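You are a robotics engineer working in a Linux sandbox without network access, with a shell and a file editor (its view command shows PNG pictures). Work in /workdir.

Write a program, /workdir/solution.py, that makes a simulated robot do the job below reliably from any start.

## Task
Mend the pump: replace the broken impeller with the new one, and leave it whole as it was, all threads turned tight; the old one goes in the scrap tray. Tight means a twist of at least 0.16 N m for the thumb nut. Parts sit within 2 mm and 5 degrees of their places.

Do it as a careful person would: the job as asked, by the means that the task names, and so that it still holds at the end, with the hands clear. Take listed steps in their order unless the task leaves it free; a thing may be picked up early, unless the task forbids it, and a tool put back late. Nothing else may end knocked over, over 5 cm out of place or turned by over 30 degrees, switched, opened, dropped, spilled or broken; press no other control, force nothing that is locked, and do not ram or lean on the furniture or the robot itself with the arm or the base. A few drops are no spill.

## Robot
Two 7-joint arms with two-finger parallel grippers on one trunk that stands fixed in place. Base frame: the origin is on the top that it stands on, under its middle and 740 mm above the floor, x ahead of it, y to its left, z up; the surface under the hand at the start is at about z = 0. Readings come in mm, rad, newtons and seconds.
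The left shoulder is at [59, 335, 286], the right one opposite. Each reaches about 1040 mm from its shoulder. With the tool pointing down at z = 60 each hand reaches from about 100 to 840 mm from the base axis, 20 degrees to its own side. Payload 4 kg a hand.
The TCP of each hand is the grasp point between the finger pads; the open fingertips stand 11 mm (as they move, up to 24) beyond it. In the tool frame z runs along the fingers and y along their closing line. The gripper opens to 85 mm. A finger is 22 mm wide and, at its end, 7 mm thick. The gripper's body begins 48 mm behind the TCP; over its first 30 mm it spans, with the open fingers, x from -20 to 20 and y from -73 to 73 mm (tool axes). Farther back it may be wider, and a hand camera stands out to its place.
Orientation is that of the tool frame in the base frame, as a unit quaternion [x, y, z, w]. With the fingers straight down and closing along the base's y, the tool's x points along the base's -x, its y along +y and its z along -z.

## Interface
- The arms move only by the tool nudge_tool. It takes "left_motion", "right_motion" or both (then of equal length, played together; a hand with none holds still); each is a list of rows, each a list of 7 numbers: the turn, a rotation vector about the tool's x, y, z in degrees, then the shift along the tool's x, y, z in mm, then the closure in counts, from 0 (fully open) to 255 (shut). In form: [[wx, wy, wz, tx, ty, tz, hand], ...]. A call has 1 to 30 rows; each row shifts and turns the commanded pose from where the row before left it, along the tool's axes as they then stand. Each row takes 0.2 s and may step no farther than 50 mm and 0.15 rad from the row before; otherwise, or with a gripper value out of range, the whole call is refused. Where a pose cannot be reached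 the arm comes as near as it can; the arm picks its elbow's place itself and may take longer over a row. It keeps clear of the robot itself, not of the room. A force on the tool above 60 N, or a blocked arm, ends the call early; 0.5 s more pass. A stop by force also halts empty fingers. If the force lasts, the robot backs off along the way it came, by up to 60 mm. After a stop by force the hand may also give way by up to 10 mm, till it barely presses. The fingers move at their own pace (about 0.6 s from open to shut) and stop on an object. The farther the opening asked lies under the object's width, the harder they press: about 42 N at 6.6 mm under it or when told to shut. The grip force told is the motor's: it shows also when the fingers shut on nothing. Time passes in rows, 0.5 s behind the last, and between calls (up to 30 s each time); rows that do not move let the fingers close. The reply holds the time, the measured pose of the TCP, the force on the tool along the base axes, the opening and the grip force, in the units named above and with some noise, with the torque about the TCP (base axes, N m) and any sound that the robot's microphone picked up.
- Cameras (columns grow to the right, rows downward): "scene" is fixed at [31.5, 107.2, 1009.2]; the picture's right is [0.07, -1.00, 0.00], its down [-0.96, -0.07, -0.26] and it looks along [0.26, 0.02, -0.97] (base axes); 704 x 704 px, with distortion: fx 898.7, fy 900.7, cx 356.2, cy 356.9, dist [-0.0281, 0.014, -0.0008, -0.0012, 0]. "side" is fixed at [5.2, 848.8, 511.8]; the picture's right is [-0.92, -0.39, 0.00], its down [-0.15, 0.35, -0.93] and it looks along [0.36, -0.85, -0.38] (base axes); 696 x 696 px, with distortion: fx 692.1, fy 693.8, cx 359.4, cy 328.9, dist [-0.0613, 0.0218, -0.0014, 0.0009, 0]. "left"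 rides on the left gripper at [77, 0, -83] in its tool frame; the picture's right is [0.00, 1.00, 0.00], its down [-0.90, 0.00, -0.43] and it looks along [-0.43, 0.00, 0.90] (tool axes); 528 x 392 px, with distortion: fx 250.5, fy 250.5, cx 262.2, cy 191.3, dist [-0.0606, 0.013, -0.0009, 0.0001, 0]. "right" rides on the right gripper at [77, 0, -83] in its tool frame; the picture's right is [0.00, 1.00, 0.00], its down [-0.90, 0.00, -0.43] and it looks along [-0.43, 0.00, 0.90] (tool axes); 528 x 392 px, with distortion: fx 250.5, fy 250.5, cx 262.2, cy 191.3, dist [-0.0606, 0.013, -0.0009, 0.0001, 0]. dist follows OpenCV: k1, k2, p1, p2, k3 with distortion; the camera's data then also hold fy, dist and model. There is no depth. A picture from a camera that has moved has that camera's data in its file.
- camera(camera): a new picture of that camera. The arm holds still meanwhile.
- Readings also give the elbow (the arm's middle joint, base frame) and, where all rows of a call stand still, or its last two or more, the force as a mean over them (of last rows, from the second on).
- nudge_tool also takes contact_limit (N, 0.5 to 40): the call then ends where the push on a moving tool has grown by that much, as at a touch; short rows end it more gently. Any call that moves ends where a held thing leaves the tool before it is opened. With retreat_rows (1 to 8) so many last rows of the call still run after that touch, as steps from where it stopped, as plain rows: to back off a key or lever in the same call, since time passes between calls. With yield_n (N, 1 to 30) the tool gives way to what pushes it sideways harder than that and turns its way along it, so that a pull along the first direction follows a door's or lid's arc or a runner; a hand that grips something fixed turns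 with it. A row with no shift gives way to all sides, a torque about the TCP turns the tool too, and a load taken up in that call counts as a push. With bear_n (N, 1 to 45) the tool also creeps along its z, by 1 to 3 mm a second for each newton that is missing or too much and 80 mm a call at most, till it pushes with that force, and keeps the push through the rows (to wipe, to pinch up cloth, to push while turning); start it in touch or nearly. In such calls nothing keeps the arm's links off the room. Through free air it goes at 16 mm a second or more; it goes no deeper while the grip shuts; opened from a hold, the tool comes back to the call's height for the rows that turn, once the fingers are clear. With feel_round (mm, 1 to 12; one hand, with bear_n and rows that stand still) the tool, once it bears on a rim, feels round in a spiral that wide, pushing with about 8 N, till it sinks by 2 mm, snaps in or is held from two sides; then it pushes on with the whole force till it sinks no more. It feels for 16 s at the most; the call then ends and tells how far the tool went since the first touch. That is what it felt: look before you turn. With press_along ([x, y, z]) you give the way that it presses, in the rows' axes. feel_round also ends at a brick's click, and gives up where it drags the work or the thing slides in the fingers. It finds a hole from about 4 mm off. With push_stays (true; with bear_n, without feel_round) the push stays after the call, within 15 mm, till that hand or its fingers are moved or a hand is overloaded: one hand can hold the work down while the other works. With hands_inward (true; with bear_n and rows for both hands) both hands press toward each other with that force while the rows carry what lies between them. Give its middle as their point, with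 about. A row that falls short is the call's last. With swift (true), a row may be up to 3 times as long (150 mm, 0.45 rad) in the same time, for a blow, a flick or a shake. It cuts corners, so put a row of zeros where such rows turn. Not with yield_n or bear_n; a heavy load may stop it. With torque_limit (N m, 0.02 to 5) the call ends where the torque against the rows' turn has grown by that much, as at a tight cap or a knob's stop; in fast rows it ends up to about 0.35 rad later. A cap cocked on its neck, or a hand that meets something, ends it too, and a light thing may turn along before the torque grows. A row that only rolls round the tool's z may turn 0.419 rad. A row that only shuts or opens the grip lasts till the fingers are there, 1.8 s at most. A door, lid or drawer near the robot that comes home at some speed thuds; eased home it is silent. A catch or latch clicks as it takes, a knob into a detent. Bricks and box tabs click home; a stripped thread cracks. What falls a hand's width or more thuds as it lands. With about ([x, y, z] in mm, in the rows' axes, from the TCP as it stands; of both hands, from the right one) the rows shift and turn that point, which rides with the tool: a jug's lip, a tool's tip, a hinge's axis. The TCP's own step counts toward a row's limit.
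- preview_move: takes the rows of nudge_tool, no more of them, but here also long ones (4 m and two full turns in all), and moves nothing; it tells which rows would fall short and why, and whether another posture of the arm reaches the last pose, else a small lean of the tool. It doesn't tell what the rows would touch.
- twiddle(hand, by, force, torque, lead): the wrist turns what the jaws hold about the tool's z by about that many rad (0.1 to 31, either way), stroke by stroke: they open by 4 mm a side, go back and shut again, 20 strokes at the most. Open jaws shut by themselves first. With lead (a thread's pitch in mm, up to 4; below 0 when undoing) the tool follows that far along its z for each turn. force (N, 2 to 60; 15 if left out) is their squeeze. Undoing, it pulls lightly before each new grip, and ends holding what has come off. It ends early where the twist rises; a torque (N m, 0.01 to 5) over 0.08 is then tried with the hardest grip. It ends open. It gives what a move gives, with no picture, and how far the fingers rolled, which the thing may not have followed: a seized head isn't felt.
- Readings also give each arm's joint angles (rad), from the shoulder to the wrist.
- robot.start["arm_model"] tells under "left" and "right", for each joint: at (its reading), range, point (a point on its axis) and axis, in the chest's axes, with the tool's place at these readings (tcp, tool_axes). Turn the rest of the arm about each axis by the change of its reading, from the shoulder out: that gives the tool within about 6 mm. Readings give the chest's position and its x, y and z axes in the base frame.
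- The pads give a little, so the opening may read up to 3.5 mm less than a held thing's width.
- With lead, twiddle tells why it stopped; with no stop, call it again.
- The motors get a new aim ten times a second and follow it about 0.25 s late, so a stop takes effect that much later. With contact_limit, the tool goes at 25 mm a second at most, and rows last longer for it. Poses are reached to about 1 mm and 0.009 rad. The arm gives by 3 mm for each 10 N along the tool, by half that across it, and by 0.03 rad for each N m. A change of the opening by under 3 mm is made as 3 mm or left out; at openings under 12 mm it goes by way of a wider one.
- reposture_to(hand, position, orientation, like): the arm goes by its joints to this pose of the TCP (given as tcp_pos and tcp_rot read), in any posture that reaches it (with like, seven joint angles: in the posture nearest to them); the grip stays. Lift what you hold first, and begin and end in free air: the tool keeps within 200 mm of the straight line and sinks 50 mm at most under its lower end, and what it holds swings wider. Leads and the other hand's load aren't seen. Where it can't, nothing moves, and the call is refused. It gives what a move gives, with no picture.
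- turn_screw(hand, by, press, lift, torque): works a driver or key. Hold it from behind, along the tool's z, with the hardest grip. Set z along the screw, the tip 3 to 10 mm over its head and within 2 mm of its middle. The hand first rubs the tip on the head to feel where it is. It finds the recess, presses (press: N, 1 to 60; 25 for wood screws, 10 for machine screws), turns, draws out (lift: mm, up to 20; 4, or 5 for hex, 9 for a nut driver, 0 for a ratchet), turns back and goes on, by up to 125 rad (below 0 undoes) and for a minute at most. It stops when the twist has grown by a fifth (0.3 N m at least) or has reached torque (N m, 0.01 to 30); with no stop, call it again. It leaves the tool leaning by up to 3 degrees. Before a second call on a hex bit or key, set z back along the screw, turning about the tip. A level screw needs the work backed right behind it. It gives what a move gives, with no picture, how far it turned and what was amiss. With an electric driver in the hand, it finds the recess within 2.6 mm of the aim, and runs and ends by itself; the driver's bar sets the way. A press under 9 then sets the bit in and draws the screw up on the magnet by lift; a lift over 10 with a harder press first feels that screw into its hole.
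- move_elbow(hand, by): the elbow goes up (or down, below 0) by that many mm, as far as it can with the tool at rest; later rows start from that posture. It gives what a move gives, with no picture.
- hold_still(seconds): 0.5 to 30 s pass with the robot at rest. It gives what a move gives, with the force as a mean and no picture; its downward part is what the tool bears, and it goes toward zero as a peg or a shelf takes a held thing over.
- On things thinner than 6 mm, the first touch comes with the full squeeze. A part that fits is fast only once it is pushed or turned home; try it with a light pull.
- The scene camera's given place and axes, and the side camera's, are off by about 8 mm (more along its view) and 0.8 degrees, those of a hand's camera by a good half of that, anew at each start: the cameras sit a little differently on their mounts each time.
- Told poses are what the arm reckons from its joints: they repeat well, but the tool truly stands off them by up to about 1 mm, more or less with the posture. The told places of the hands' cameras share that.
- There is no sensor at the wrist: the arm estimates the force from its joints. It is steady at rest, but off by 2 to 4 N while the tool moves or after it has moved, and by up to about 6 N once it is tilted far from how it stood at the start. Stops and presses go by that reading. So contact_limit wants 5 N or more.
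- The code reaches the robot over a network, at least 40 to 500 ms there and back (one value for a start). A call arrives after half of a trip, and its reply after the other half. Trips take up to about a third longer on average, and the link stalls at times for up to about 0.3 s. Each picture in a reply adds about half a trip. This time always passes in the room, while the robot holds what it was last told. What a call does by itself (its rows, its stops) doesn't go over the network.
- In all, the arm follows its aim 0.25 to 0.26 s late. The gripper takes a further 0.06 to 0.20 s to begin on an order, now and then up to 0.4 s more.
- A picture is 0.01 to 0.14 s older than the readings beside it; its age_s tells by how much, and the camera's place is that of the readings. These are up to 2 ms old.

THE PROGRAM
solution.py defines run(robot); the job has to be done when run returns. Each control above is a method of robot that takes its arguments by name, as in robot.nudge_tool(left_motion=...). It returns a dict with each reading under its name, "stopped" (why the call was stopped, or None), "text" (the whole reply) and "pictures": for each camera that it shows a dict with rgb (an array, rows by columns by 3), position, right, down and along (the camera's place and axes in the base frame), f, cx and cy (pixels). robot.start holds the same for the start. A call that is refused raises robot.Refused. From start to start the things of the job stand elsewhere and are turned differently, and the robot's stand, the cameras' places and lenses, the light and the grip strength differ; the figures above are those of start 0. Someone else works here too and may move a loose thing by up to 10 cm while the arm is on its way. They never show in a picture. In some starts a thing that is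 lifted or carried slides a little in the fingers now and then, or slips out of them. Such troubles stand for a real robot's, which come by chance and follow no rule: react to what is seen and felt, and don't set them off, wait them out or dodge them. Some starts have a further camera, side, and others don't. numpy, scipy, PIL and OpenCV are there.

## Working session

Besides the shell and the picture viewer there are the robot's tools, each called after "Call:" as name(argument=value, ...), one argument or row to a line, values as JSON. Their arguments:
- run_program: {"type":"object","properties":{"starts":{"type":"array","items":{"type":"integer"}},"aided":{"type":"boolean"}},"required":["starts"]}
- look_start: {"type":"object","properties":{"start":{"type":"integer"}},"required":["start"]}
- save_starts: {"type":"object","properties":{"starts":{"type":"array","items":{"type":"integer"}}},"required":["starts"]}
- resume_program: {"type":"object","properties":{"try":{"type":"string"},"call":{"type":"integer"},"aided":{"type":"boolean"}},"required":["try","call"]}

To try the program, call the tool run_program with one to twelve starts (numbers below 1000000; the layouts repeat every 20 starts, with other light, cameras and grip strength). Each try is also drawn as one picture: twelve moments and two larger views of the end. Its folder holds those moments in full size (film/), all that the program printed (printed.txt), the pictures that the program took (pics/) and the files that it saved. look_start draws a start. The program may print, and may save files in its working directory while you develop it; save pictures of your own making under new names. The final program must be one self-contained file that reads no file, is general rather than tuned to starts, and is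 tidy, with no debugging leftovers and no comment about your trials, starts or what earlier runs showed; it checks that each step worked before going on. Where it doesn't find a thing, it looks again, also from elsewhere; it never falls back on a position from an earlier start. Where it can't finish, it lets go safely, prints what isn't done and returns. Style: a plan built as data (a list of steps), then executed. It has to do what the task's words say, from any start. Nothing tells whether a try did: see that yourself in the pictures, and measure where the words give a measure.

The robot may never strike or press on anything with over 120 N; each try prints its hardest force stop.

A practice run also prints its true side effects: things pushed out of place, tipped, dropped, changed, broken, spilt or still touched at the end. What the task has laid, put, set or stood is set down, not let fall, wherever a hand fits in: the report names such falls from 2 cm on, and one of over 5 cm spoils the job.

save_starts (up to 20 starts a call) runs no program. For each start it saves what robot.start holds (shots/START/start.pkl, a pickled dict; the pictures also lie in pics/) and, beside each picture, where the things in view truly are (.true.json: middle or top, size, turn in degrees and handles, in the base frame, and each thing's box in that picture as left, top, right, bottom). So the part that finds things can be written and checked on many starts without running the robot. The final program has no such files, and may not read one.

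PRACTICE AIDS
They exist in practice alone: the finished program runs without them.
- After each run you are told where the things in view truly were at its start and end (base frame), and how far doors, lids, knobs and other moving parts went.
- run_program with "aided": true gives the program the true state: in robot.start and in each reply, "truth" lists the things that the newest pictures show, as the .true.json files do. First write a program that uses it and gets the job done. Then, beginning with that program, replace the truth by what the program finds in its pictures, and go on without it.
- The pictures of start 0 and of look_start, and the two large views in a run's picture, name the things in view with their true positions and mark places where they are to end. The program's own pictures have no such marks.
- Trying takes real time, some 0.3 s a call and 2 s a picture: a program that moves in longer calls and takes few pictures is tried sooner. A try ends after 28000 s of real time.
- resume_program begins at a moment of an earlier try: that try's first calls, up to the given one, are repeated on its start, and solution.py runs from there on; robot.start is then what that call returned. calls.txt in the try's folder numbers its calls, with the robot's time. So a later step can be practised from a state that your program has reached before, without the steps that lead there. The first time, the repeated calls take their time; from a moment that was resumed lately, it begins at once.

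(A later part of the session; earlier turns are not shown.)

Call:
run_program(
  starts=[220,221,222,223,224,225,226,227,228,229,230,231],
  aided=true,
)

```text
start 220: the program ran to its end; ended at 1391 s after 549 calls; force stops 0; side effects: none; picture: runs/051_start220/film.png
truly, at the start (base frame, mm): pump motor middle [275.0, 33.0, 61.0], turned -75.0 degrees; new impeller middle [408.0, -134.0, 8.0], turned -175.0 degrees; coin trap middle [275.0, 33.0, 86.0], turned -75.0 degrees; pump housing middle [279.0, 17.0, 97.0], turned -75.0 degrees; clamp ring middle [272.0, 44.0, 116.0], turned -75.0 degrees; lock cap middle [275.0, 33.0, 94.0], turned -75.0 degrees; thumb nut middle [324.0, 20.0, 123.0], turned -75.0 degrees; thumb nut middle [262.0, 83.0, 123.0], turned -75.0 degrees; thumb nut middle [239.0, -3.0, 123.0], turned -75.0 degrees; broken impeller middle [275.0, 33.0, 79.0], turned -75.0 degrees; scrap tray top [285.0, 196.0, 4.0], turned -89.0 degrees; pump leaflet middle [589.0, 240.0, 133.0], turned -90.0 degrees; crown middle [415.0, 290.0, 9.0], turned -90.0 degrees; prize wheel leaflet middle [675.0, -87.0, 133.0], turned 0.0 degrees; small tier middle [310.0, 295.0, 12.0], turned -90.0 degrees; scrap tray middle [285.0, 196.0, 11.0], turned -89.0 degrees
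truly, at the end (base frame, mm): pump motor middle [275.0, 34.0, 61.0], turned -75.0 degrees; new impeller middle [408.0, -134.0, 8.0], turned -175.0 degrees; coin trap middle [275.0, 34.0, 86.0], turned -75.0 degrees; pump housing middle [-5.0, 100.0, 24.0], turned -180.0 degrees; clamp ring middle [289.0, -112.0, 8.0], turned -135.0 degrees; lock cap middle [275.0, 34.0, 94.0], turned -75.0 degrees; thumb nut middle [391.0, 90.0, 11.0], turned 32.0 degrees; thumb nut middle [171.0, 131.0, 11.0], turned 64.0 degrees; thumb nut middle [171.0, -60.0, 11.0], turned 37.0 degrees; broken impeller middle [275.0, 34.0, 79.0], turned -75.0 degrees; scrap tray top [285.0, 196.0, 4.0], turned -89.0 degrees; medium tier middle [253.0, 420.0, 13.0], turned -90.0 degrees; switch knob middle [220.0, 315.0, 9.0], turned -20.0 degrees; large tier middle [400.0, 410.0, 13.0], turned -90.0 degrees; fountain base middle [338.0, 590.0, 40.0], turned -90.0 degrees; small tier middle [310.0, 295.0, 12.0], turned -90.0 degrees
DROP housing
690 Could not take off the housing: the fingers are empty
932 Could not put things right: the fingers are empty
974 Could not put things right: the fingers are empty
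1012 Could not put things right: the fingers are empty
1012 Could not take off the housing: the housing has fallen over
1054 Could not put things right: the fingers are empty
1097 Could not put things right: the fingers are empty
1137 Could not put things right: the fingers are empty
1137 Could not take off the housing: the housing has fallen over
1176 Could not put things right: the fingers are empty
1217 Could not put things right: the fingers are empty
1260 Could not put things right: the fingers are empty
Not done: take off the housing; take off the coin trap; take off the lock cap; put the broken impeller in the scrap tray; put on t
robot 1391 s, real 1133 s, cpu 136, calls 548, pictures 109

start 221: the program ran to its end; ended at 2181 s after 984 calls; force stops 0; side effects: none; picture: runs/051_start221/film.png
truly, at the start (base frame, mm): pump motor middle [321.0, -49.0, 61.0], turned -98.0 degrees; new impeller middle [123.0, -39.0, 8.0], turned 101.0 degrees; coin trap middle [321.0, -49.0, 86.0], turned -98.0 degrees; pump housing middle [318.0, -65.0, 97.0], turned -98.0 degrees; clamp ring middle [322.0, -38.0, 116.0], turned -98.0 degrees; lock cap middle [321.0, -49.0, 94.0], turned -98.0 degrees; thumb nut middle [361.0, -80.0, 123.0], turned -98.0 degrees; thumb nut middle [328.0, 2.0, 123.0], turned -98.0 degrees; thumb nut middle [273.0, -68.0, 123.0], turned -98.0 degrees; broken impeller middle [321.0, -49.0, 79.0], turned -98.0 degrees; scrap tray top [112.0, 148.0, 4.0], turned -101.0 degrees; wheel stand middle [531.0, -310.0, 50.0], turned 0.0 degrees; wheel disc middle [290.0, -295.0, 16.0], turned 14.0 degrees; pointer post middle [450.0, -430.0, 30.0], turned 0.0 degrees; prize wheel leaflet middle [675.0, -86.0, 133.0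], turned 0.0 degrees; pointer middle [325.0, -430.0, 5.0], turned 6.0 degrees
truly, at the end (base frame, mm): pump motor middle [320.0, -48.0, 61.0], turned -99.0 degrees; new impeller middle [320.0, -49.0, 79.0], turned 141.0 degrees; coin trap middle [320.0, -49.0, 86.0], turned -99.0 degrees; pump housing middle [317.0, -65.0, 97.0], turned -99.0 degrees; clamp ring middle [321.0, -37.0, 117.0], turned -99.0 degrees; lock cap middle [320.0, -48.0, 94.0], turned -85.0 degrees; thumb nut middle [360.0, -81.0, 124.0], turned 140.0 degrees; thumb nut middle [328.0, 2.0, 124.0], turned 142.0 degrees; thumb nut middle [272.0, -66.0, 124.0], turned 153.0 degrees; broken impeller middle [111.0, 149.0, 12.0], turned -104.0 degrees; scrap tray top [112.0, 148.0, 4.0], turned -101.0 degrees; scrap tray middle [112.0, 148.0, 11.0], turned -101.0 degrees; medium tier middle [253.0, 420.0, 13.0], turned -90.0 degrees; wheel disc middle [290.0, -295.0, 16.0], turned 14.0 degrees; large tier middle [400.0, 410.0, 13.0], turned -90.0 degrees; fountain base middle [337.0, 590.0, 40.0], turned -90.0 degrees
DROP broken impeller
836 Could not put the broken impeller in the scrap tray: the fingers are empty
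DROP new impeller
929 Could not put on the new impeller: the fingers are empty
DROP new impeller
987 Could not put on the new impeller: the fingers are empty
DROP new impeller
1072 Could not put on the new impeller: the fingers are empty
DROP housing
1258 Could not put on the housing: the fingers are empty
DROP housing
1320 Could not put on the housing: the fingers are empty
The pump is mended.
robot 2181 s, real 1670 s, cpu 76, calls 978, pictures 190

start 222: the program ran to its end; ended at 991 s after 403 calls; force stops 0; side effects: none; picture: runs/051_start222/film.png
truly, at the start (base frame, mm): pump motor middle [330.0, 23.0, 61.0], turned -101.0 degrees; new impeller middle [136.0, -58.0, 8.0], turned 5.0 degrees; coin trap middle [330.0, 23.0, 86.0], turned -101.0 degrees; pump housing middle [327.0, 6.0, 97.0], turned -101.0 degrees; clamp ring middle [332.0, 34.0, 116.0], turned -101.0 degrees; lock cap middle [330.0, 23.0, 94.0], turned -101.0 degrees; thumb nut middle [369.0, -11.0, 123.0], turned -101.0 degrees; thumb nut middle [340.0, 73.0, 123.0], turned -101.0 degrees; thumb nut middle [282.0, 6.0, 123.0], turned -101.0 degrees; broken impeller middle [330.0, 23.0, 79.0], turned -101.0 degrees; scrap tray top [155.0, 62.0, 4.0], turned 11.0 degrees; wheel stand middle [531.0, -310.0, 50.0], turned 0.0 degrees; pump leaflet middle [589.0, 240.0, 133.0], turned -90.0 degrees; prize wheel leaflet middle [675.0, -86.0, 133.0], turned 0.0 degrees; crown middle [415.0, 290.0, 9.0], turned -90.0 degrees; pointer post middle [450.0, -430.0, 30.0], turned 0.0 degrees
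truly, at the end (base frame, mm): pump motor middle [330.0, 25.0, 61.0], turned -100.0 degrees; new impeller middle [136.0, -58.0, 8.0], turned 5.0 degrees; coin trap middle [330.0, 25.0, 86.0], turned -100.0 degrees; pump housing middle [327.0, 8.0, 97.0], turned -100.0 degrees; clamp ring middle [332.0, 36.0, 117.0], turned -100.0 degrees; lock cap middle [330.0, 25.0, 94.0], turned -100.0 degrees; thumb nut middle [360.0, 152.0, 11.0], turned 0.0 degrees; thumb nut middle [230.0, 103.0, 11.0], turned 103.0 degrees; thumb nut middle [270.0, 225.0, 12.0], turned 60.0 degrees; broken impeller middle [330.0, 25.0, 79.0], turned -100.0 degrees; scrap tray top [156.0, 83.0, 4.0], turned -23.0 degrees; medium tier middle [253.0, 420.0, 13.0], turned -90.0 degrees; fountain base middle [337.0, 590.0, 40.0], turned -90.0 degrees; large tier middle [400.0, 410.0, 13.0], turned -90.0 degrees; switch knob middle [220.0, 315.0, 9.0], turned -20.0 degrees; small tier middle [310.0, 295.0, 12.0], turned -90.0 degrees
DROP thumb nut 3
596 Could not unscrew thumb nut 3: the fingers are empty
659 Could not put things right: the fingers are empty
939 Could not put things right: the thumb nut 3 does not come to stand
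DROP thumb nut 3
982 Could not put things right: the fingers are empty
Not done: unscrew thumb nut 3; take off the clamp ring; take off the housing; take off the coin trap; take off the lock cap; put t
robot 991 s, real 783 s, cpu 34, calls 401, pictures 61

start 223: the program ran to its end; ended at 2843 s after 1109 calls; force stops 0; side effects: none; picture: runs/051_start223/film.png
truly, at the start (base frame, mm): pump motor middle [274.0, -107.0, 61.0], turned -84.0 degrees; new impeller middle [424.0, -211.0, 8.0], turned 3.0 degrees; coin trap middle [274.0, -107.0, 86.0], turned -84.0 degrees; pump housing middle [276.0, -123.0, 97.0], turned -84.0 degrees; clamp ring middle [273.0, -95.0, 116.0], turned -84.0 degrees; lock cap middle [274.0, -107.0, 94.0], turned -84.0 degrees; thumb nut middle [321.0, -128.0, 123.0], turned -84.0 degrees; thumb nut middle [269.0, -56.0, 123.0], turned -84.0 degrees; thumb nut middle [233.0, -136.0, 123.0], turned -84.0 degrees; broken impeller middle [274.0, -107.0, 79.0], turned -84.0 degrees; scrap tray top [227.0, 66.0, 4.0], turned -83.0 degrees; pump leaflet middle [589.0, 140.0, 133.0], turned -90.0 degrees; wheel disc middle [290.0, -395.0, 16.0], turned 14.0 degrees; crown middle [415.0, 190.0, 9.0], turned -90.0 degrees; prize wheel leaflet middle [675.0, -187.0, 133.0], turned 0.0 degrees; wheel stand middle [531.0, -410.0, 50.0], turned 0.0 degrees
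truly, at the end (base frame, mm): pump motor middle [273.0, -107.0, 61.0], turned -84.0 degrees; new impeller middle [424.0, -211.0, 8.0], turned 3.0 degrees; pump housing middle [275.0, -123.0, 97.0], turned -84.0 degrees; clamp ring middle [272.0, -96.0, 117.0], turned -84.0 degrees; lock cap middle [273.0, -107.0, 94.0], turned -84.0 degrees; thumb nut middle [400.0, -60.0, 11.0], turned 58.0 degrees; thumb nut middle [341.0, 20.0, 11.0], turned 17.0 degrees; thumb nut middle [391.0, -10.0, 11.0], turned 58.0 degrees; broken impeller middle [273.0, -107.0, 79.0], turned -84.0 degrees; scrap tray top [227.0, 66.0, 4.0], turned -83.0 degrees; fountain base middle [338.0, 490.0, 40.0], turned -90.0 degrees; auger middle [230.0, 640.0, 79.0], turned -70.0 degrees; medium tier middle [253.0, 320.0, 13.0], turned -90.0 degrees; auger nut middle [215.0, 570.0, 12.0], turned -90.0 degrees; prize wheel leaflet middle [675.0, -187.0, 133.0], turned 0.0 degrees; large tier middle [400.0, 310.0, 13.0], turned -90.0 degrees
DROP clamp ring
621 Could not take off the clamp ring: the fingers are empty
799 Could not put things right: the clamp ring is not to be seen
995 Could not put things right: the clamp ring is not to be seen
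1180 Could not put things right: the clamp ring is not to be seen
1180 Could not take off the clamp ring: the hand cannot get at the clamp ring
1363 Could not put things right: the clamp ring is not to be seen
1549 Could not put things right: the clamp ring is not to be seen
1729 Could not put things right: the clamp ring is not to be seen
1729 Could not take off the clamp ring: the hand cannot get at the clamp ring
1914 Could not put things right: the clamp ring is not to be seen
2101 Could not put things right: the clamp ring is not to be seen
2282 Could not put things right: the clamp ring is not to be seen
Not done: take off the clamp ring; take off the housing; take off the coin trap; take off the lock cap; put the broken impeller in
robot 2843 s, real 2108 s, cpu 453, calls 1108, pictures 420

start 224: the program ran to its end; ended at 3460 s after 1586 calls; force stops 0; side effects: none; picture: runs/051_start224/film.png
truly, at the start (base frame, mm): pump motor middle [202.0, -82.0, 61.0], turned -121.0 degrees; new impeller middle [361.0, -226.0, 8.0], turned -19.0 degrees; pump housing middle [193.0, -96.0, 97.0], turned -121.0 degrees; clamp ring middle [208.0, -72.0, 116.0], turned -121.0 degrees; lock cap middle [202.0, -82.0, 94.0], turned -121.0 degrees; thumb nut middle [226.0, -127.0, 123.0], turned -121.0 degrees; thumb nut middle [228.0, -38.0, 123.0], turned -121.0 degrees; thumb nut middle [151.0, -81.0, 123.0], turned -121.0 degrees; broken impeller middle [202.0, -82.0, 79.0], turned -121.0 degrees; scrap tray top [191.0, 122.0, 4.0], turned -85.0 degrees; pump leaflet middle [589.0, 140.0, 133.0], turned -90.0 degrees; pointer post middle [450.0, -530.0, 30.0], turned 0.0 degrees; wheel stand middle [531.0, -410.0, 50.0], turned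 0.0 degrees; pointer nut middle [580.0, -530.0, 10.0], turned 0.0 degrees; pointer middle [325.0, -530.0, 5.0], turned 6.0 degrees; crown middle [415.0, 190.0, 9.0], turned -90.0 degrees
truly, at the end (base frame, mm): pump motor middle [201.0, -81.0, 61.0], turned -122.0 degrees; new impeller middle [201.0, -81.0, 79.0], turned -3.0 degrees; coin trap middle [201.0, -80.0, 86.0], turned -122.0 degrees; pump housing middle [193.0, -94.0, 97.0], turned -122.0 degrees; clamp ring middle [207.0, -71.0, 117.0], turned -122.0 degrees; lock cap middle [201.0, -81.0, 94.0], turned -1.0 degrees; thumb nut middle [225.0, -126.0, 124.0], turned 101.0 degrees; thumb nut middle [228.0, -38.0, 124.0], turned 132.0 degrees; thumb nut middle [150.0, -79.0, 124.0], turned 137.0 degrees; broken impeller middle [190.0, 123.0, 12.0], turned -90.0 degrees; scrap tray top [191.0, 122.0, 4.0], turned -85.0 degrees; scrap tray middle [191.0, 122.0, 11.0], turned -85.0 degrees; small tier middle [310.0, 195.0, 12.0], turned -90.0 degrees; fountain base middle [337.0, 490.0, 40.0], turned -90.0 degrees; switch knob middle [220.0, 215.0, 9.0], turned -20.0 degrees; crown middle [415.0, 190.0, 9.0], turned -90.0 degrees
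609 Could not take off the clamp ring: the fingers are empty
DROP clamp ring
687 Could not put things right: the fingers are empty
900 Could not put things right: the clamp ring is not to be seen
1100 Could not put things right: the clamp ring is not to be seen
1186 Could not take off the clamp ring: the clamp ring does not stay put
1393 Could not put things right: the clamp ring is not to be seen
1604 Could not put things right: the clamp ring is not to be seen
1817 Could not put things right: the clamp ring is not to be seen
1873 Could not take off the clamp ring: the clamp ring is not to be seen
DROP clamp ring
1946 Could not put things right: the fingers are empty
2029 Could not take off the housing: the fingers are empty
The pump is mended.
robot 3460 s, real 2681 s, cpu 316, calls 1580, pictures 446

start 225: the program ran to its end; ended at 1543 s after 658 calls; force stops 0; side effects: dp old was dropped, not set down; picture: runs/051_start225/film.png
truly, at the start (base frame, mm): pump motor middle [205.0, -52.0, 61.0], turned -125.0 degrees; new impeller middle [364.0, 153.0, 8.0], turned 129.0 degrees; pump housing middle [195.0, -66.0, 97.0], turned -125.0 degrees; clamp ring middle [211.0, -43.0, 116.0], turned -125.0 degrees; lock cap middle [205.0, -52.0, 94.0], turned -125.0 degrees; thumb nut middle [226.0, -99.0, 123.0], turned -125.0 degrees; thumb nut middle [234.0, -11.0, 123.0], turned -125.0 degrees; thumb nut middle [154.0, -47.0, 123.0], turned -125.0 degrees; broken impeller middle [205.0, -52.0, 79.0], turned -125.0 degrees; scrap tray top [242.0, 147.0, 4.0], turned -17.0 degrees; wheel stand middle [531.0, -310.0, 50.0], turned 0.0 degrees; pointer post middle [450.0, -430.0, 30.0], turned 0.0 degrees; pump leaflet middle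 [589.0, 240.0, 133.0], turned -90.0 degrees; wheel disc middle [290.0, -295.0, 16.0], turned 14.0 degrees; pointer nut middle [580.0, -430.0, 10.0], turned 0.0 degrees; pointer middle [325.0, -430.0, 5.0], turned 6.0 degrees
truly, at the end (base frame, mm): pump motor middle [206.0, -52.0, 61.0], turned -125.0 degrees; new impeller middle [206.0, -52.0, 79.0], turned 114.0 degrees; coin trap middle [206.0, -52.0, 86.0], turned -125.0 degrees; pump housing middle [462.0, 107.0, 31.0], turned 75.0 degrees; clamp ring middle [367.0, -159.0, 8.0], turned -125.0 degrees; lock cap middle [206.0, -52.0, 94.0], turned -125.0 degrees; thumb nut middle [330.0, -98.0, 11.0], turned -15.0 degrees; thumb nut middle [150.0, 61.0, 11.0], turned 43.0 degrees; thumb nut middle [291.0, 60.0, 11.0], turned -16.0 degrees; broken impeller middle [249.0, 144.0, 12.0], turned -111.0 degrees; scrap tray top [240.0, 147.0, 4.0], turned -17.0 degrees; medium tier middle [253.0, 420.0, 13.0], turned -90.0 degrees; large tier middle [400.0, 410.0, 13.0], turned -90.0 degrees; fountain base middle [338.0, 590.0, 40.0], turned -90.0 degrees; switch knob middle [220.0, 315.0, 9.0], turned -20.0 degrees; small tier middle [310.0, 295.0, 12.0], turned -90.0 degrees
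DROP broken impeller
766 Could not put the broken impeller in the scrap tray: the fingers are empty
816 Could not put the broken impeller in the scrap tray: the fingers have not got the broken impeller
865 Could not put the broken impeller in the scrap tray: the fingers have not got the broken impeller
DROP housing
1036 Could not put on the housing: the fingers are empty
1190 Could not put things right: the hand cannot get at the housing
1222 Could not put things right: the hand cannot get at the housing
1253 Could not put things right: the hand cannot get at the housing
1253 Could not put on the housing: the housing has fallen over
1283 Could not put things right: the hand cannot get at the housing
1314 Could not put things right: the hand cannot get at the housing
1345 Could not put things right: the hand cannot get at the housing
Not done: put on the housing; put on the clamp ring; screw on thumb nut 3; screw on thumb nut 2; screw on thumb nut 1; see that th
robot 1543 s, real 1213 s, cpu 135, calls 656, pictures 161

start 226: the program ran to its end; ended at 5454 s after 2209 calls; force stops 0; side effects: none; picture: runs/051_start226/film.png
truly, at the start (base frame, mm): pump motor middle [171.0, -6.0, 61.0], turned -120.0 degrees; new impeller middle [312.0, -222.0, 8.0], turned 69.0 degrees; pump housing middle [162.0, -20.0, 97.0], turned -120.0 degrees; clamp ring middle [176.0, 4.0, 116.0], turned -120.0 degrees; lock cap middle [171.0, -6.0, 94.0], turned -120.0 degrees; thumb nut middle [196.0, -50.0, 123.0], turned -120.0 degrees; thumb nut middle [196.0, 38.0, 123.0], turned -120.0 degrees; thumb nut middle [120.0, -6.0, 123.0], turned -120.0 degrees; broken impeller middle [171.0, -6.0, 79.0], turned -120.0 degrees; scrap tray top [351.0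, 55.0, 4.0], turned 81.0 degrees; pump leaflet middle [589.0, 140.0, 133.0], turned -90.0 degrees; prize wheel leaflet middle [675.0, -187.0, 133.0], turned 0.0 degrees; crown middle [415.0, 190.0, 9.0], turned -90.0 degrees; small tier middle [310.0, 195.0, 12.0], turned -90.0 degrees; large tier middle [400.0, 310.0, 13.0], turned -90.0 degrees; scrap tray middle [351.0, 55.0, 11.0], turned 81.0 degrees
truly, at the end (base frame, mm): pump motor middle [172.0, -4.0, 61.0], turned -120.0 degrees; new impeller middle [171.0, -4.0, 79.0], turned 119.0 degrees; coin trap middle [172.0, -3.0, 86.0], turned -105.0 degrees; pump housing middle [164.0, -17.0, 97.0], turned -120.0 degrees; clamp ring middle [177.0, 7.0, 117.0], turned -120.0 degrees; lock cap middle [172.0, -4.0, 94.0], turned -106.0 degrees; thumb nut middle [293.0, -61.0, 11.0], turned -159.0 degrees; thumb nut middle [198.0, 40.0, 124.0], turned 154.0 degrees; thumb nut middle [121.0, -4.0, 124.0], turned 122.0 degrees; broken impeller middle [353.0, 57.0, 12.0], turned -122.0 degrees; scrap tray top [351.0, 55.0, 4.0], turned 81.0 degrees; fountain base middle [338.0, 490.0, 40.0], turned -90.0 degrees; medium tier middle [253.0, 320.0, 13.0], turned -90.0 degrees; auger nut middle [215.0, 570.0, 12.0], turned -90.0 degrees; prize wheel leaflet middle [675.0, -187.0, 133.0], turned 0.0 degrees; large tier middle [400.0, 310.0, 13.0], turned -90.0 degrees
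DROP thumb nut 1
233 Could not unscrew thumb nut 1: the fingers are empty
DROP clamp ring
743 Could not take off the clamp ring: the fingers are empty
794 Could not put things right: the fingers have not got the clamp ring
850 Could not put things right: the fingers are empty
DROP coin trap
1160 Could not take off the coin trap: the fingers are empty
DROP clamp ring
1562 Could not put on the clamp ring: the fingers are empty
DROP clamp ring
1625 Could not put on the clamp ring: the fingers are empty
DROP thumb nut 2
Not done: screw on thumb nut 1; see that thumb nut 1 sits in its place; see that thumb nut 2 sits in its place; see that thumb nut
robot 5454 s, real 3304 s, cpu 224, calls 2203, pictures 400

start 227: the program ran to its end; ended at 1351 s after 495 calls; force stops 0; side effects: none; picture: runs/051_start227/film.png
truly, at the start (base frame, mm): pump motor middle [187.0, -55.0, 61.0], turned -85.0 degrees; new impeller middle [264.0, -204.0, 8.0], turned 101.0 degrees; coin trap middle [187.0, -55.0, 86.0], turned -85.0 degrees; pump housing middle [189.0, -72.0, 97.0], turned -85.0 degrees; clamp ring middle [186.0, -44.0, 116.0], turned -85.0 degrees; lock cap middle [187.0, -55.0, 94.0], turned -85.0 degrees; thumb nut middle [234.0, -77.0, 123.0], turned -85.0 degrees; thumb nut middle [183.0, -5.0, 123.0], turned -85.0 degrees; thumb nut middle [146.0, -85.0, 123.0], turned -85.0 degrees; broken impeller middle [187.0, -55.0, 79.0], turned -85.0 degrees; scrap tray top [345.0, 28.0, 4.0], turned -90.0 degrees; pump leaflet middle [589.0, 140.0, 133.0], turned -90.0 degrees; crown middle [415.0, 190.0, 9.0], turned -90.0 degrees; scrap tray middle [345.0, 28.0, 11.0], turned -90.0 degrees; small tier middle [310.0, 195.0, 12.0],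 turned -90.0 degrees; large tier middle [400.0, 310.0, 13.0], turned -90.0 degrees
truly, at the end (base frame, mm): pump motor middle [187.0, -55.0, 61.0], turned -85.0 degrees; new impeller middle [264.0, -204.0, 8.0], turned 101.0 degrees; coin trap middle [187.0, -55.0, 86.0], turned -85.0 degrees; pump housing middle [189.0, -72.0, 97.0], turned -85.0 degrees; clamp ring middle [186.0, 2.0, 87.0], turned -108.0 degrees; lock cap middle [187.0, -55.0, 94.0], turned -85.0 degrees; thumb nut middle [180.0, 72.0, 11.0], turned 56.0 degrees; thumb nut middle [250.0, 82.0, 11.0], turned 46.0 degrees; thumb nut middle [330.0, -68.0, 11.0], turned 53.0 degrees; broken impeller middle [187.0, -55.0, 79.0], turned -85.0 degrees; scrap tray top [345.0, 28.0, 4.0], turned -90.0 degrees; fountain base middle [338.0, 490.0, 40.0], turned -90.0 degrees; auger middle [230.0, 640.0, 79.0], turned -70.0 degrees; medium tier middle [253.0, 320.0, 13.0], turned -90.0 degrees; auger nut middle [215.0, 570.0, 12.0], turned -90.0 degrees; prize wheel leaflet middle [675.0, -187.0, 133.0], turned 0.0 degrees
DROP clamp ring
645 Could not take off the clamp ring: the fingers are empty
820 Could not put things right: the clamp ring is not to be seen
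1000 Could not put things right: the clamp ring is not to be seen
1057 Could not put things right: the hand cannot get at the clamp ring
1057 Could not take off the clamp ring: the clamp ring has fallen over
1088 Could not put things right: the hand cannot get at the clamp ring
1119 Could not put things right: the hand cannot get at the clamp ring
1150 Could not put things right: the hand cannot get at the clamp ring
1150 Could not take off the clamp ring: the clamp ring has fallen over
1180 Could not put things right: the hand cannot get at the clamp ring
1211 Could not put things right: the hand cannot get at the clamp ring
1242 Could not put things right: the hand cannot get at the clamp ring
Not done: take off the clamp ring; take off the housing; take off the coin trap; take off the lock cap; put the broken impeller in
robot 1351 s, real 1139 s, cpu 148, calls 494, pictures 135

start 228: the program ran to its end; ended at 2151 s after 991 calls; force stops 0; side effects: none; picture: runs/051_start228/film.png
truly, at the start (base frame, mm): pump motor middle [227.0, -105.0, 61.0], turned -99.0 degrees; new impeller middle [385.0, -158.0, 8.0], turned -17.0 degrees; pump housing middle [224.0, -122.0, 97.0], turned -99.0 degrees; clamp ring middle [228.0, -94.0, 116.0], turned -99.0 degrees; lock cap middle [227.0, -105.0, 94.0], turned -99.0 degrees; thumb nut middle [266.0, -137.0, 123.0], turned -99.0 degrees; thumb nut middle [235.0, -55.0, 123.0], turned -99.0 degrees; thumb nut middle [179.0, -124.0, 123.0], turned -99.0 degrees; broken impeller middle [227.0, -105.0, 79.0], turned -99.0 degrees; scrap tray top [268.0, 78.0, 4.0], turned -96.0 degrees; pump leaflet middle [589.0, 140.0, 133.0], turned -90.0 degrees; pointer post middle [450.0, -530.0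, 30.0], turned 0.0 degrees; crown middle [415.0, 190.0, 9.0], turned -90.0 degrees; pointer middle [325.0, -530.0, 5.0], turned 6.0 degrees; prize wheel leaflet middle [675.0, -187.0, 133.0], turned 0.0 degrees; wheel stand middle [531.0, -410.0, 50.0], turned 0.0 degrees
truly, at the end (base frame, mm): pump motor middle [228.0, -117.0, 61.0], turned -101.0 degrees; new impeller middle [229.0, -116.0, 79.0], turned -41.0 degrees; pump housing middle [225.0, -133.0, 97.0], turned -101.0 degrees; clamp ring middle [230.0, -105.0, 117.0], turned -101.0 degrees; lock cap middle [228.0, -117.0, 94.0], turned -82.0 degrees; thumb nut middle [267.0, -150.0, 124.0], turned -159.0 degrees; thumb nut middle [238.0, -67.0, 124.0], turned 146.0 degrees; thumb nut middle [180.0, -133.0, 124.0], turned 131.0 degrees; broken impeller middle [268.0, 79.0, 12.0], turned -103.0 degrees; scrap tray top [268.0, 78.0, 4.0], turned -96.0 degrees; scrap tray middle [268.0, 78.0, 11.0], turned -96.0 degrees; small tier middle [310.0, 195.0, 12.0], turned -90.0 degrees; fountain base middle [338.0, 490.0, 40.0], turned -90.0 degrees; switch knob middle [220.0, 215.0, 9.0], turned -20.0 degrees; crown middle [415.0, 190.0, 9.0], turned -90.0 degrees; medium tier middle [253.0, 320.0, 13.0], turned -90.0 degrees
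DROP coin trap
732 Could not take off the coin trap: the fingers are empty
790 Could not put things right: the fingers have not got the coin trap
831 Could not put things right: the fingers have not got the coin trap
DROP lock cap
981 Could not take off the lock cap: the fingers are empty
DROP new impeller
1101 Could not put on the new impeller: the fingers are empty
DROP thumb nut 3
1363 Could not screw on thumb nut 3: the fingers are empty
DROP thumb nut 3
1523 Could not screw on thumb nut 3: the fingers are empty
DROP thumb nut 3
The pump is mended.
robot 2151 s, real 1610 s, cpu 61, calls 985, pictures 195

start 229: the program ran to its end; ended at 3177 s after 1309 calls; force stops 0; side effects: dp old was dropped, not set down; picture: runs/051_start229/film.png
truly, at the start (base frame, mm): pump motor middle [245.0, 5.0, 61.0], turned -93.0 degrees; new impeller middle [281.0, -181.0, 8.0], turned -164.0 degrees; coin trap middle [245.0, 5.0, 86.0], turned -93.0 degrees; pump housing middle [244.0, -11.0, 97.0], turned -93.0 degrees; clamp ring middle [246.0, 17.0, 116.0], turned -93.0 degrees; lock cap middle [245.0, 5.0, 94.0], turned -93.0 degrees; thumb nut middle [287.0, -23.0, 123.0], turned -93.0 degrees; thumb nut middle [248.0, 56.0, 123.0], turned -93.0 degrees; thumb nut middle [199.0, -18.0, 123.0], turned -93.0 degrees; broken impeller middle [245.0, 5.0, 79.0], turned -93.0 degrees; scrap tray top [182.0, 157.0, 4.0], turned -96.0 degrees; pump leaflet middle [589.0, 190.0, 133.0], turned -90.0 degrees; crown middle [415.0, 240.0, 9.0], turned -90.0 degrees; small tier middle [310.0, 245.0, 12.0], turned -90.0 degrees; large tier middle [400.0, 360.0, 13.0], turned -90.0 degrees; switch knob middle [220.0, 265.0, 9.0], turned -20.0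 degrees
truly, at the end (base frame, mm): pump motor middle [245.0, 5.0, 61.0], turned -94.0 degrees; new impeller middle [281.0, -181.0, 8.0], turned -164.0 degrees; coin trap middle [120.0, 61.0, 20.0], turned -156.0 degrees; pump housing middle [369.0, -86.0, 31.0], turned -94.0 degrees; clamp ring middle [417.0, 140.0, 8.0], turned -123.0 degrees; lock cap middle [340.0, 171.0, 7.0], turned -94.0 degrees; thumb nut middle [381.0, 20.0, 11.0], turned 10.0 degrees; thumb nut middle [291.0, 130.0, 11.0], turned 18.0 degrees; thumb nut middle [371.0, 71.0, 11.0], turned 47.0 degrees; broken impeller middle [190.0, 68.0, 32.0], turned -128.0 degrees; scrap tray top [182.0, 157.0, 4.0], turned -96.0 degrees; medium tier middle [253.0, 370.0, 13.0], turned -90.0 degrees; fountain base middle [338.0, 540.0, 40.0], turned -90.0 degrees; auger middle [230.0, 690.0, 79.0], turned -70.0 degrees; prize wheel leaflet middle [675.0, -137.0, 133.0], turned 0.0 degrees; large tier middle [400.0, 360.0, 13.0], turned -90.0 degrees
DROP coin trap
700 Could not take off the coin trap: the fingers are empty
DROP coin trap
754 Could not take off the coin trap: the fingers are empty
DROP coin trap
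806 Could not take off the coin trap: the fingers are empty
DROP broken impeller
932 Could not put the broken impeller in the scrap tray: the fingers are empty
1115 Could not put things right: the broken impeller is not to be seen
1303 Could not put things right: the broken impeller is not to be seen
1489 Could not put things right: the broken impeller is not to be seen
1489 Could not put the broken impeller in the scrap tray: the hand cannot get at the broken impeller
1672 Could not put things right: the broken impeller is not to be seen
Not done: put the broken impeller in the scrap tray; put on the new impeller; put on the lock cap; put on the coin trap; put on th
robot 3177 s, real 2044 s, cpu 280, calls 1305, pictures 469

start 230: the program ran to its end; ended at 1885 s after 902 calls; force stops 0; side effects: none; picture: runs/051_start230/film.png
truly, at the start (base frame, mm): pump motor middle [282.0, -60.0, 61.0], turned -78.0 degrees; new impeller middle [142.0, -153.0, 8.0], turned 59.0 degrees; coin trap middle [282.0, -60.0, 86.0], turned -78.0 degrees; pump housing middle [285.0, -76.0, 97.0], turned -78.0 degrees; clamp ring middle [279.0, -49.0, 116.0], turned -78.0 degrees; lock cap middle [282.0, -60.0, 94.0], turned -78.0 degrees; thumb nut middle [330.0, -76.0, 123.0], turned -78.0 degrees; thumb nut middle [271.0, -10.0, 123.0], turned -78.0 degrees; thumb nut middle [244.0, -94.0, 123.0], turned -78.0 degrees; broken impeller middle [282.0, -60.0, 79.0], turned -78.0 degrees; scrap tray top [255.0, 100.0, 4.0], turned -90.0 degrees; prize wheel leaflet middle [675.0, -187.0, 133.0], turned 0.0 degrees; wheel stand middle [531.0, -410.0, 50.0], turned 0.0 degrees; pump leaflet middle [589.0, 140.0, 133.0], turned -90.0 degrees;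 scrap tray middle [255.0, 100.0, 11.0], turned -90.0 degrees; crown middle [415.0, 190.0, 9.0], turned -90.0 degrees
truly, at the end (base frame, mm): pump motor middle [282.0, -60.0, 61.0], turned -79.0 degrees; new impeller middle [282.0, -60.0, 79.0], turned 101.0 degrees; coin trap middle [282.0, -60.0, 86.0], turned -79.0 degrees; pump housing middle [285.0, -76.0, 97.0], turned -78.0 degrees; clamp ring middle [280.0, -48.0, 117.0], turned -78.0 degrees; lock cap middle [282.0, -60.0, 94.0], turned -169.0 degrees; thumb nut middle [330.0, -76.0, 124.0], turned 172.0 degrees; thumb nut middle [272.0, -10.0, 124.0], turned -173.0 degrees; thumb nut middle [244.0, -94.0, 124.0], turned 179.0 degrees; broken impeller middle [256.0, 100.0, 12.0], turned -105.0 degrees; scrap tray top [255.0, 100.0, 4.0], turned -90.0 degrees; scrap tray middle [255.0, 100.0, 11.0], turned -90.0 degrees; small tier middle [310.0, 195.0, 12.0], turned -90.0 degrees; fountain base middle [338.0, 490.0, 40.0], turned -90.0 degrees; switch knob middle [220.0, 215.0, 9.0], turned -20.0 degrees; crown middle [415.0, 190.0, 9.0], turned -90.0 degrees
DROP lock cap
737 Could not take off the lock cap: the fingers are empty
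DROP broken impeller
916 Could not put the broken impeller in the scrap tray: the fingers are empty
DROP new impeller
1070 Could not put on the new impeller: the fingers are empty
DROP coin trap
1206 Could not put on the coin trap: the fingers are empty
The pump is mended.
robot 1885 s, real 1476 s, cpu 51, calls 898, pictures 182

start 231: the program ran to its end; ended at 2144 s after 1264 calls; force stops 0; side effects: none; picture: runs/051_start231/film.png
truly, at the start (base frame, mm): pump motor middle [367.0, -189.0, 61.0], turned -90.0 degrees; new impeller middle [116.0, -210.0, 8.0], turned -139.0 degrees; coin trap middle [367.0, -189.0, 86.0], turned -90.0 degrees; pump housing middle [367.0, -206.0, 97.0], turned -90.0 degrees; clamp ring middle [367.0, -178.0, 116.0], turned -90.0 degrees; lock cap middle [367.0, -189.0, 94.0], turned -90.0 degrees; thumb nut middle [411.0, -215.0, 123.0], turned -90.0 degrees; thumb nut middle [367.0, -138.0, 123.0], turned -90.0 degrees; thumb nut middle [323.0, -215.0, 123.0], turned -90.0 degrees; broken impeller middle [367.0, -189.0, 79.0], turned -90.0 degrees; scrap tray top [146.0, -77.0, 4.0], turned -138.0 degrees; pump leaflet middle [589.0, 90.0, 133.0], turned -90.0 degrees; pointer post middle [450.0, -580.0, 30.0], turned 0.0 degrees; wheel stand middle [531.0, -460.0, 50.0], turned 0.0 degrees; prize wheel leaflet middle [675.0, -237.0, 133.0], turned 0.0 degrees; wheel disc middle [290.0, -445.0, 16.0], turned 14.0 degrees
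truly, at the end (base frame, mm): pump motor middle [373.0, -186.0, 61.0], turned -88.0 degrees; new impeller middle [373.0, -186.0, 79.0], turned -148.0 degrees; coin trap middle [373.0, -186.0, 86.0], turned -170.0 degrees; pump housing middle [374.0, -202.0, 97.0], turned -88.0 degrees; clamp ring middle [373.0, -174.0, 117.0], turned -88.0 degrees; lock cap middle [373.0, -186.0, 94.0], turned -88.0 degrees; thumb nut middle [418.0, -210.0, 124.0], turned 152.0 degrees; thumb nut middle [371.0, -135.0, 124.0], turned 171.0 degrees; thumb nut middle [330.0, -213.0, 124.0], turned 175.0 degrees; broken impeller middle [144.0, -76.0, 12.0], turned -16.0 degrees; scrap tray top [146.0, -77.0, 4.0], turned -138.0 degrees; scrap tray middle [146.0, -77.0, 11.0], turned -138.0 degrees; small tier middle [310.0, 145.0, 12.0], turned -90.0 degrees; switch knob middle [220.0, 165.0, 9.0], turned -20.0 degrees; auger middle [230.0, 590.0, 79.0], turned -70.0 degrees; crown middle [415.0, 140.0, 9.0], turned -90.0 degrees
DROP coin trap
913 Could not take off the coin trap: the fingers are empty
The pump is mended.
robot 2144 s, real 1716 s, cpu 38, calls 1263, pictures 171
```

```bash
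cd /workdir; ls; wc -l src/*.py; cat mk.sh; ls runs | tail -30
```

```text
cal016.pkl
col.py
dev.py
dim.py
ds.py
e1.py
e10.py
e11.py
e12.py
e13.py
e14.py
e15.py
e16.py
e17.py
e18.py
e19.py
e2.py
e20.py
e21.py
e22.py
e3.py
e4.py
e5.py
e6.py
e7.py
e8.py
e9.py
ed.py
glob1.py
lay.py
lens0.npy
lib0.py
lib1.py
mk.sh
mont.py
pics
rep.py
rl.py
runs
s0.py
shots
shots.py
slides.py
solution.py
src
start0
t1.py
t10.py
t2.py
t3.py
t4.py
t5.py
t6.py
t7.py
t8.py
t9.py
tr.sh
v
vis.py
   85 src/a_head.py
   76 src/b_shapes.py
  123 src/c_view.py
  224 src/d_fit.py
  157 src/e_arm.py
   71 src/f_room.py
  339 src/g_job.py
  495 src/h_hands.py
   46 src/i_plan.py
 1616 total
#!/bin/bash
# mk.sh [dev] [extra line]
cd /workdir; cat src/[a-i]_*.py > solution.py
if [ "$1" = dev ]; then cat dev.py >> solution.py; [ -n "$2" ] && echo "$2" >> solution.py; fi
python -c "import ast;ast.parse(open('/workdir/solution.py').read())" && wc -l solution.py
044_start210
045_start203
046_start203
047_start206
048_start202
048_start203
048_start206
048_start210
048_start212
048_start213
048_start214
048_start215
048_start216
048_start217
048_start218
048_start219
049_start210
050_start210
051_start220
051_start221
051_start222
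051_start223
051_start224
051_start225
051_start226
051_start227
051_start228
051_start229
051_start230
051_start231
```

```bash
cd /workdir; cat src/a_head.py src/b_shapes.py src/i_plan.py
```

```text
"""Mend the pump: strip it, scrap the broken impeller, fit the new one, rebuild and tighten it.

The right arm does the work. Things are found and measured by fitting their outlines to the
pictures of its hand camera. Lengths are in mm and angles in degrees unless said otherwise.
"""
from contextlib import suppress
from copy import copy
from dataclasses import dataclass, field
from itertools import chain, islice, product

import cv2
import numpy as np
from scipy import ndimage
from scipy.spatial.transform import Rotation


class Trouble(Exception):
    """A step did not work."""


# ---------------------------------------------------------------- geometry

def rot(axis, degrees):
    return Rotation.from_euler(axis, degrees, degrees=True).as_matrix()


def wrap(angle, period=360.0):
    return (angle + period / 2) % period - period / 2


def ramp(value, low, high):
    return np.clip((value - low) / (high - low), 0.0, 1.0)


class Pose:
    """A position and a set of axes."""

    def __init__(self, pos=(0, 0, 0), axes=None, yaw=0.0):
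        self.pos = np.array(pos, float)
        self.axes = rot('z', yaw) if axes is None else np.array(axes, float)

    def __call__(self, points):
        return np.asarray(points, float) @ self.axes.T + self.pos

    def __mul__(self, other):
        return Pose(self(other.pos), self.axes @ other.axes)

    def inverse(self):
        return Pose(-self.axes.T @ self.pos, self.axes.T)

    def nudged(self, shift=(0, 0, 0), turn=(0, 0, 0)):
        """Shifted along, and turned about, the outer frame's axes."""
        turned = Rotation.from_rotvec(turn, degrees=True).as_matrix() @ self.axes
        return Pose(self.pos + shift, turned)

    @property
    def xy(self):
        return self.pos[:2]

    @property
    def yaw(self):
        return np.degrees(np.arctan2(self.axes[1, 0], self.axes[0, 0]))


def circle(radius, z, at=(0, 0), count=36):
    angles = np.linspace(0, 2 * np.pi, count, endpoint=False)
    return np.c_[at[0] + radius * np.cos(angles), at[1] + radius * np.sin(angles), np.full(count, z)]


def cylinder(radius, low, high, at=(0, 0)):
    return np.r_[circle(radius, low, at), circle(radius, high, at)]


def prism(corners, low, high):
    return np.array([[x, y, z] for z in (low, high) for x, y in corners], float)


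def box(xs, ys, zs):
    return prism([(x, y) for x in xs for y in ys], *zs)


def around(points, angles):
    return [points @ rot('z', angle).T for angle in angles]


# ---------------------------------------------------------------- what things look like

@dataclass(eq=False)
class Shape:
    colour: str
    pieces: list                                 # convex solids, as their corners
    holes: list = field(default_factory=list)    # rims of dark holes, as (x, y, z, radius)
    foot_holes: list = field(default_factory=list)   # those that are seen from below
    covers: list = field(default_factory=list)   # solids that hide part of the outline
    period: float = 0.0                          # turn after which it looks the same; 0 if round

    def solids(self, pose):
        return [pose(solid) for solid in self.pieces + self.covers]

    @property
    def middle(self):
        return self.pieces[0].mean(axis=0)

    def span(self, pose):
        """The heights of its lowest and its highest corner at this pose."""
        heights = np.concatenate(self.solids(pose))[:, 2]
        return heights.min(), heights.max()

    def least_turned(self, pose, yaw):
        """The upright pose that looks like this one and is turned least from a yaw."""
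        return Pose(pose.pos, yaw=yaw + (self.period and wrap(pose.yaw - yaw, self.period)))


# The pump's frame: the origin is on the table under its shaft, and x runs along the spout.
STUD_ANGLES = (60, 180, 300)
STUDS = [rot('z', angle) @ [51, 0, 0] for angle in STUD_ANGLES]
SPOUT = cylinder(11, 30, 70) @ rot('y', 90).T + [0, 0, 12]
EAR = prism([(30, -13.6), (56, -8.3), (60, -4), (60, 4), (56, 8.3), (30, 13.6)], 1.5, 3.3)
VANES = around(box((-22.8, 22.8), (-1.1, 1.1), (0, 14.8)), (0, 60, 120))

NUT = Shape('yellow', [cylinder(11.6, 8.8, 20.6), cylinder(7, 0, 8.8)], [(0, 0, 20.6, 3.1)], [(0, 0, 0, 3.1)])
CAP = Shape('red', [np.r_[cylinder(7.9, 0, 11), circle(7.4, 12.2)]], foot_holes=[(0, 0, 0, 3.1)])
TRAP = Shape('green', [cylinder(28.9, 0, 38.8)], [(0, 0, 38.8, 13.7)])
HOUSING = Shape('white', [cylinder(37.6, 0, 40.6), cylinder(16.2, 40.6, 60.6), SPOUT],
                [(0, 0, 60.6, 13.3)], period=360)
HOUSING_MOUTH = Shape('white', [cylinder(16.2, 59.6, 60.6)], HOUSING.holes)
RING = Shape('white', [cylinder(36.8, 1.5, 3.3), cylinder(20.5, 3.3, 14.7)] + around(EAR, STUD_ANGLES),
             [(0, 0, 14.7, 17.6)] + [(x, y, 3.2, 3.7) for x, y, _ in STUDS],
             [(0, 0, 1.5, 17.6)] + [(x, y, 1.5, 3.7) for x, y, _ in STUDS], period=120)
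IMPELLER = Shape('blue', [cylinder(22.9, 0, 2.2)] + VANES, [(0, 0, 15.7, 3.1)], [(0, 0, 0, 3.1)], period=60)
BROKEN_IMPELLER = Shape('tan', [cylinder(22.9, 0, 2.2), cylinder(8, 0, 15.7)], [(0, 0, 15.7, 3.1)], [(0, 0, 0, 3.1)])
TRAY = Shape('yellow', [np.concatenate([np.r_[circle(9.3, 0, (x, y)), circle(11.5, 21.5, (x, y))]
                                        for x in (-31, 31) for y in (-36.2, 36.2)])], period=180)
TRAY_WALLS = Shape('yellow', around(box((39, 42.5), (-47.7, 47.7), (0, 21.5)), (0, 180))
                   + around(box((-42.5, 42.5), (44.2, 47.7), (0, 21.5)), (0, 180)))
BOARD = Shape('wood', [box((-84.7, 84.7), (-69.8, 69.8), (4, 22))], period=180,
              covers=[cylinder(42, 18, 112), SPOUT + [0, 0, 66], box((-32, 32), (-62, -20), (18, 55))]
              + [cylinder(13, 60, 140, stud) for stud in STUDS])
BARE_PUMP = Shape('wood', BOARD.pieces + [cylinder(42, 18, 66), BOARD.covers[2]]
                  + [cylinder(5, 60, 126, stud) for stud in STUDS])
THREE_NUTS = Shape('yellow', [cylinder(11.6, 121.8, 133.6, stud) for stud in STUDS],
                   [(x, y, 133.6, 3.1) for x, y, _ in STUDS], period=120)


def fingertip(opening):
    """How far the fingertips stand beyond the TCP at this opening."""
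    return 10.8 + 0.925 * (np.sqrt(57.15 ** 2 - (37.6 - (85 - opening) / 2) ** 2) - 43.04)


def finger_solids(opening):
    """The fingers and their links as convex solids in the tool frame."""
    tip, half = fingertip(opening), opening / 2
    pad = box((-11, 11), (half, half + 8), (tip - 38, tip))
    knuckle = np.r_[box((-14, 14), (half + 6, half + 17), (tip - 19, tip - 19)),
                    box((-14, 14), (half + 3, half + 34), (tip - 56, tip - 50))]
    link = np.r_[box((-19, 19), (half + 10, half + 40), (tip - 60, tip - 45)),
                 box((-19, 19), (8, 66), (-75, -75))]
    palm = box((-22, 22), (-45, 45), (-75, -55))
    return [solid * [1, side, 1] for solid in (pad, knuckle, link) for side in (1, -1)] + [palm]


# ---------------------------------------------------------------- the plan

PLAN = [
    ('move the arms to where they work', Job.get_ready),
    ('find the pump, the tray and the new impeller', Job.survey),
    *[(f'unscrew {nut.name}', Job.unscrew, nut) for nut in NUTS],
    *[(f'take off the {part.name}', Job.take_off, part) for part in STACK],
    ('put the broken impeller in the scrap tray', Job.scrap, OLD_IMPELLER),
    *[(f'put on the {part.name}', Job.put_on, part) for part in [NEW_IMPELLER, *reversed(STACK)]],
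    *[(f'screw on {nut.name}', Job.screw_on, nut) for nut in reversed(NUTS)],
    *[(f'tighten {nut.name}', Job.tighten, nut) for nut in NUTS],
    *[(f'tighten {nut.name} once more', Job.tighten, nut) for nut in NUTS],
    *[(f'see that {nut.name} sits in its place', Job.check_seat, nut) for nut in NUTS],
    ('see that the broken impeller is in the tray', Job.check_scrap, OLD_IMPELLER),
    ('take the hand away', Job.stand_clear),
]


def attempt(robot, words, action, *things):
    try:
        action(*things)
    except (Trouble, robot.Refused) as trouble:
        print(f'Could not {words}: {trouble}')
        return False
    return True


def carry_out(job, words, action, *things):
    """Try a step a few times, getting the hand free after each failure."""
    for _ in range(4):
        if attempt(job.robot, words, action, job, *things):
            return True
        any(attempt(job.robot, 'put things right', job.recover, *things) for _ in range(3))
        if job.held or job.arm is job.left:
            break
    return False


def run(robot):
    job = Job(robot)
    for number, step in enumerate(PLAN):
        if not carry_out(job, *step):
            attempt(robot, 'let go', job.give_up)
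            print('Not done:', '; '.join(words for words, *_ in PLAN[number:]))
            return
    print('The pump is mended.')
```

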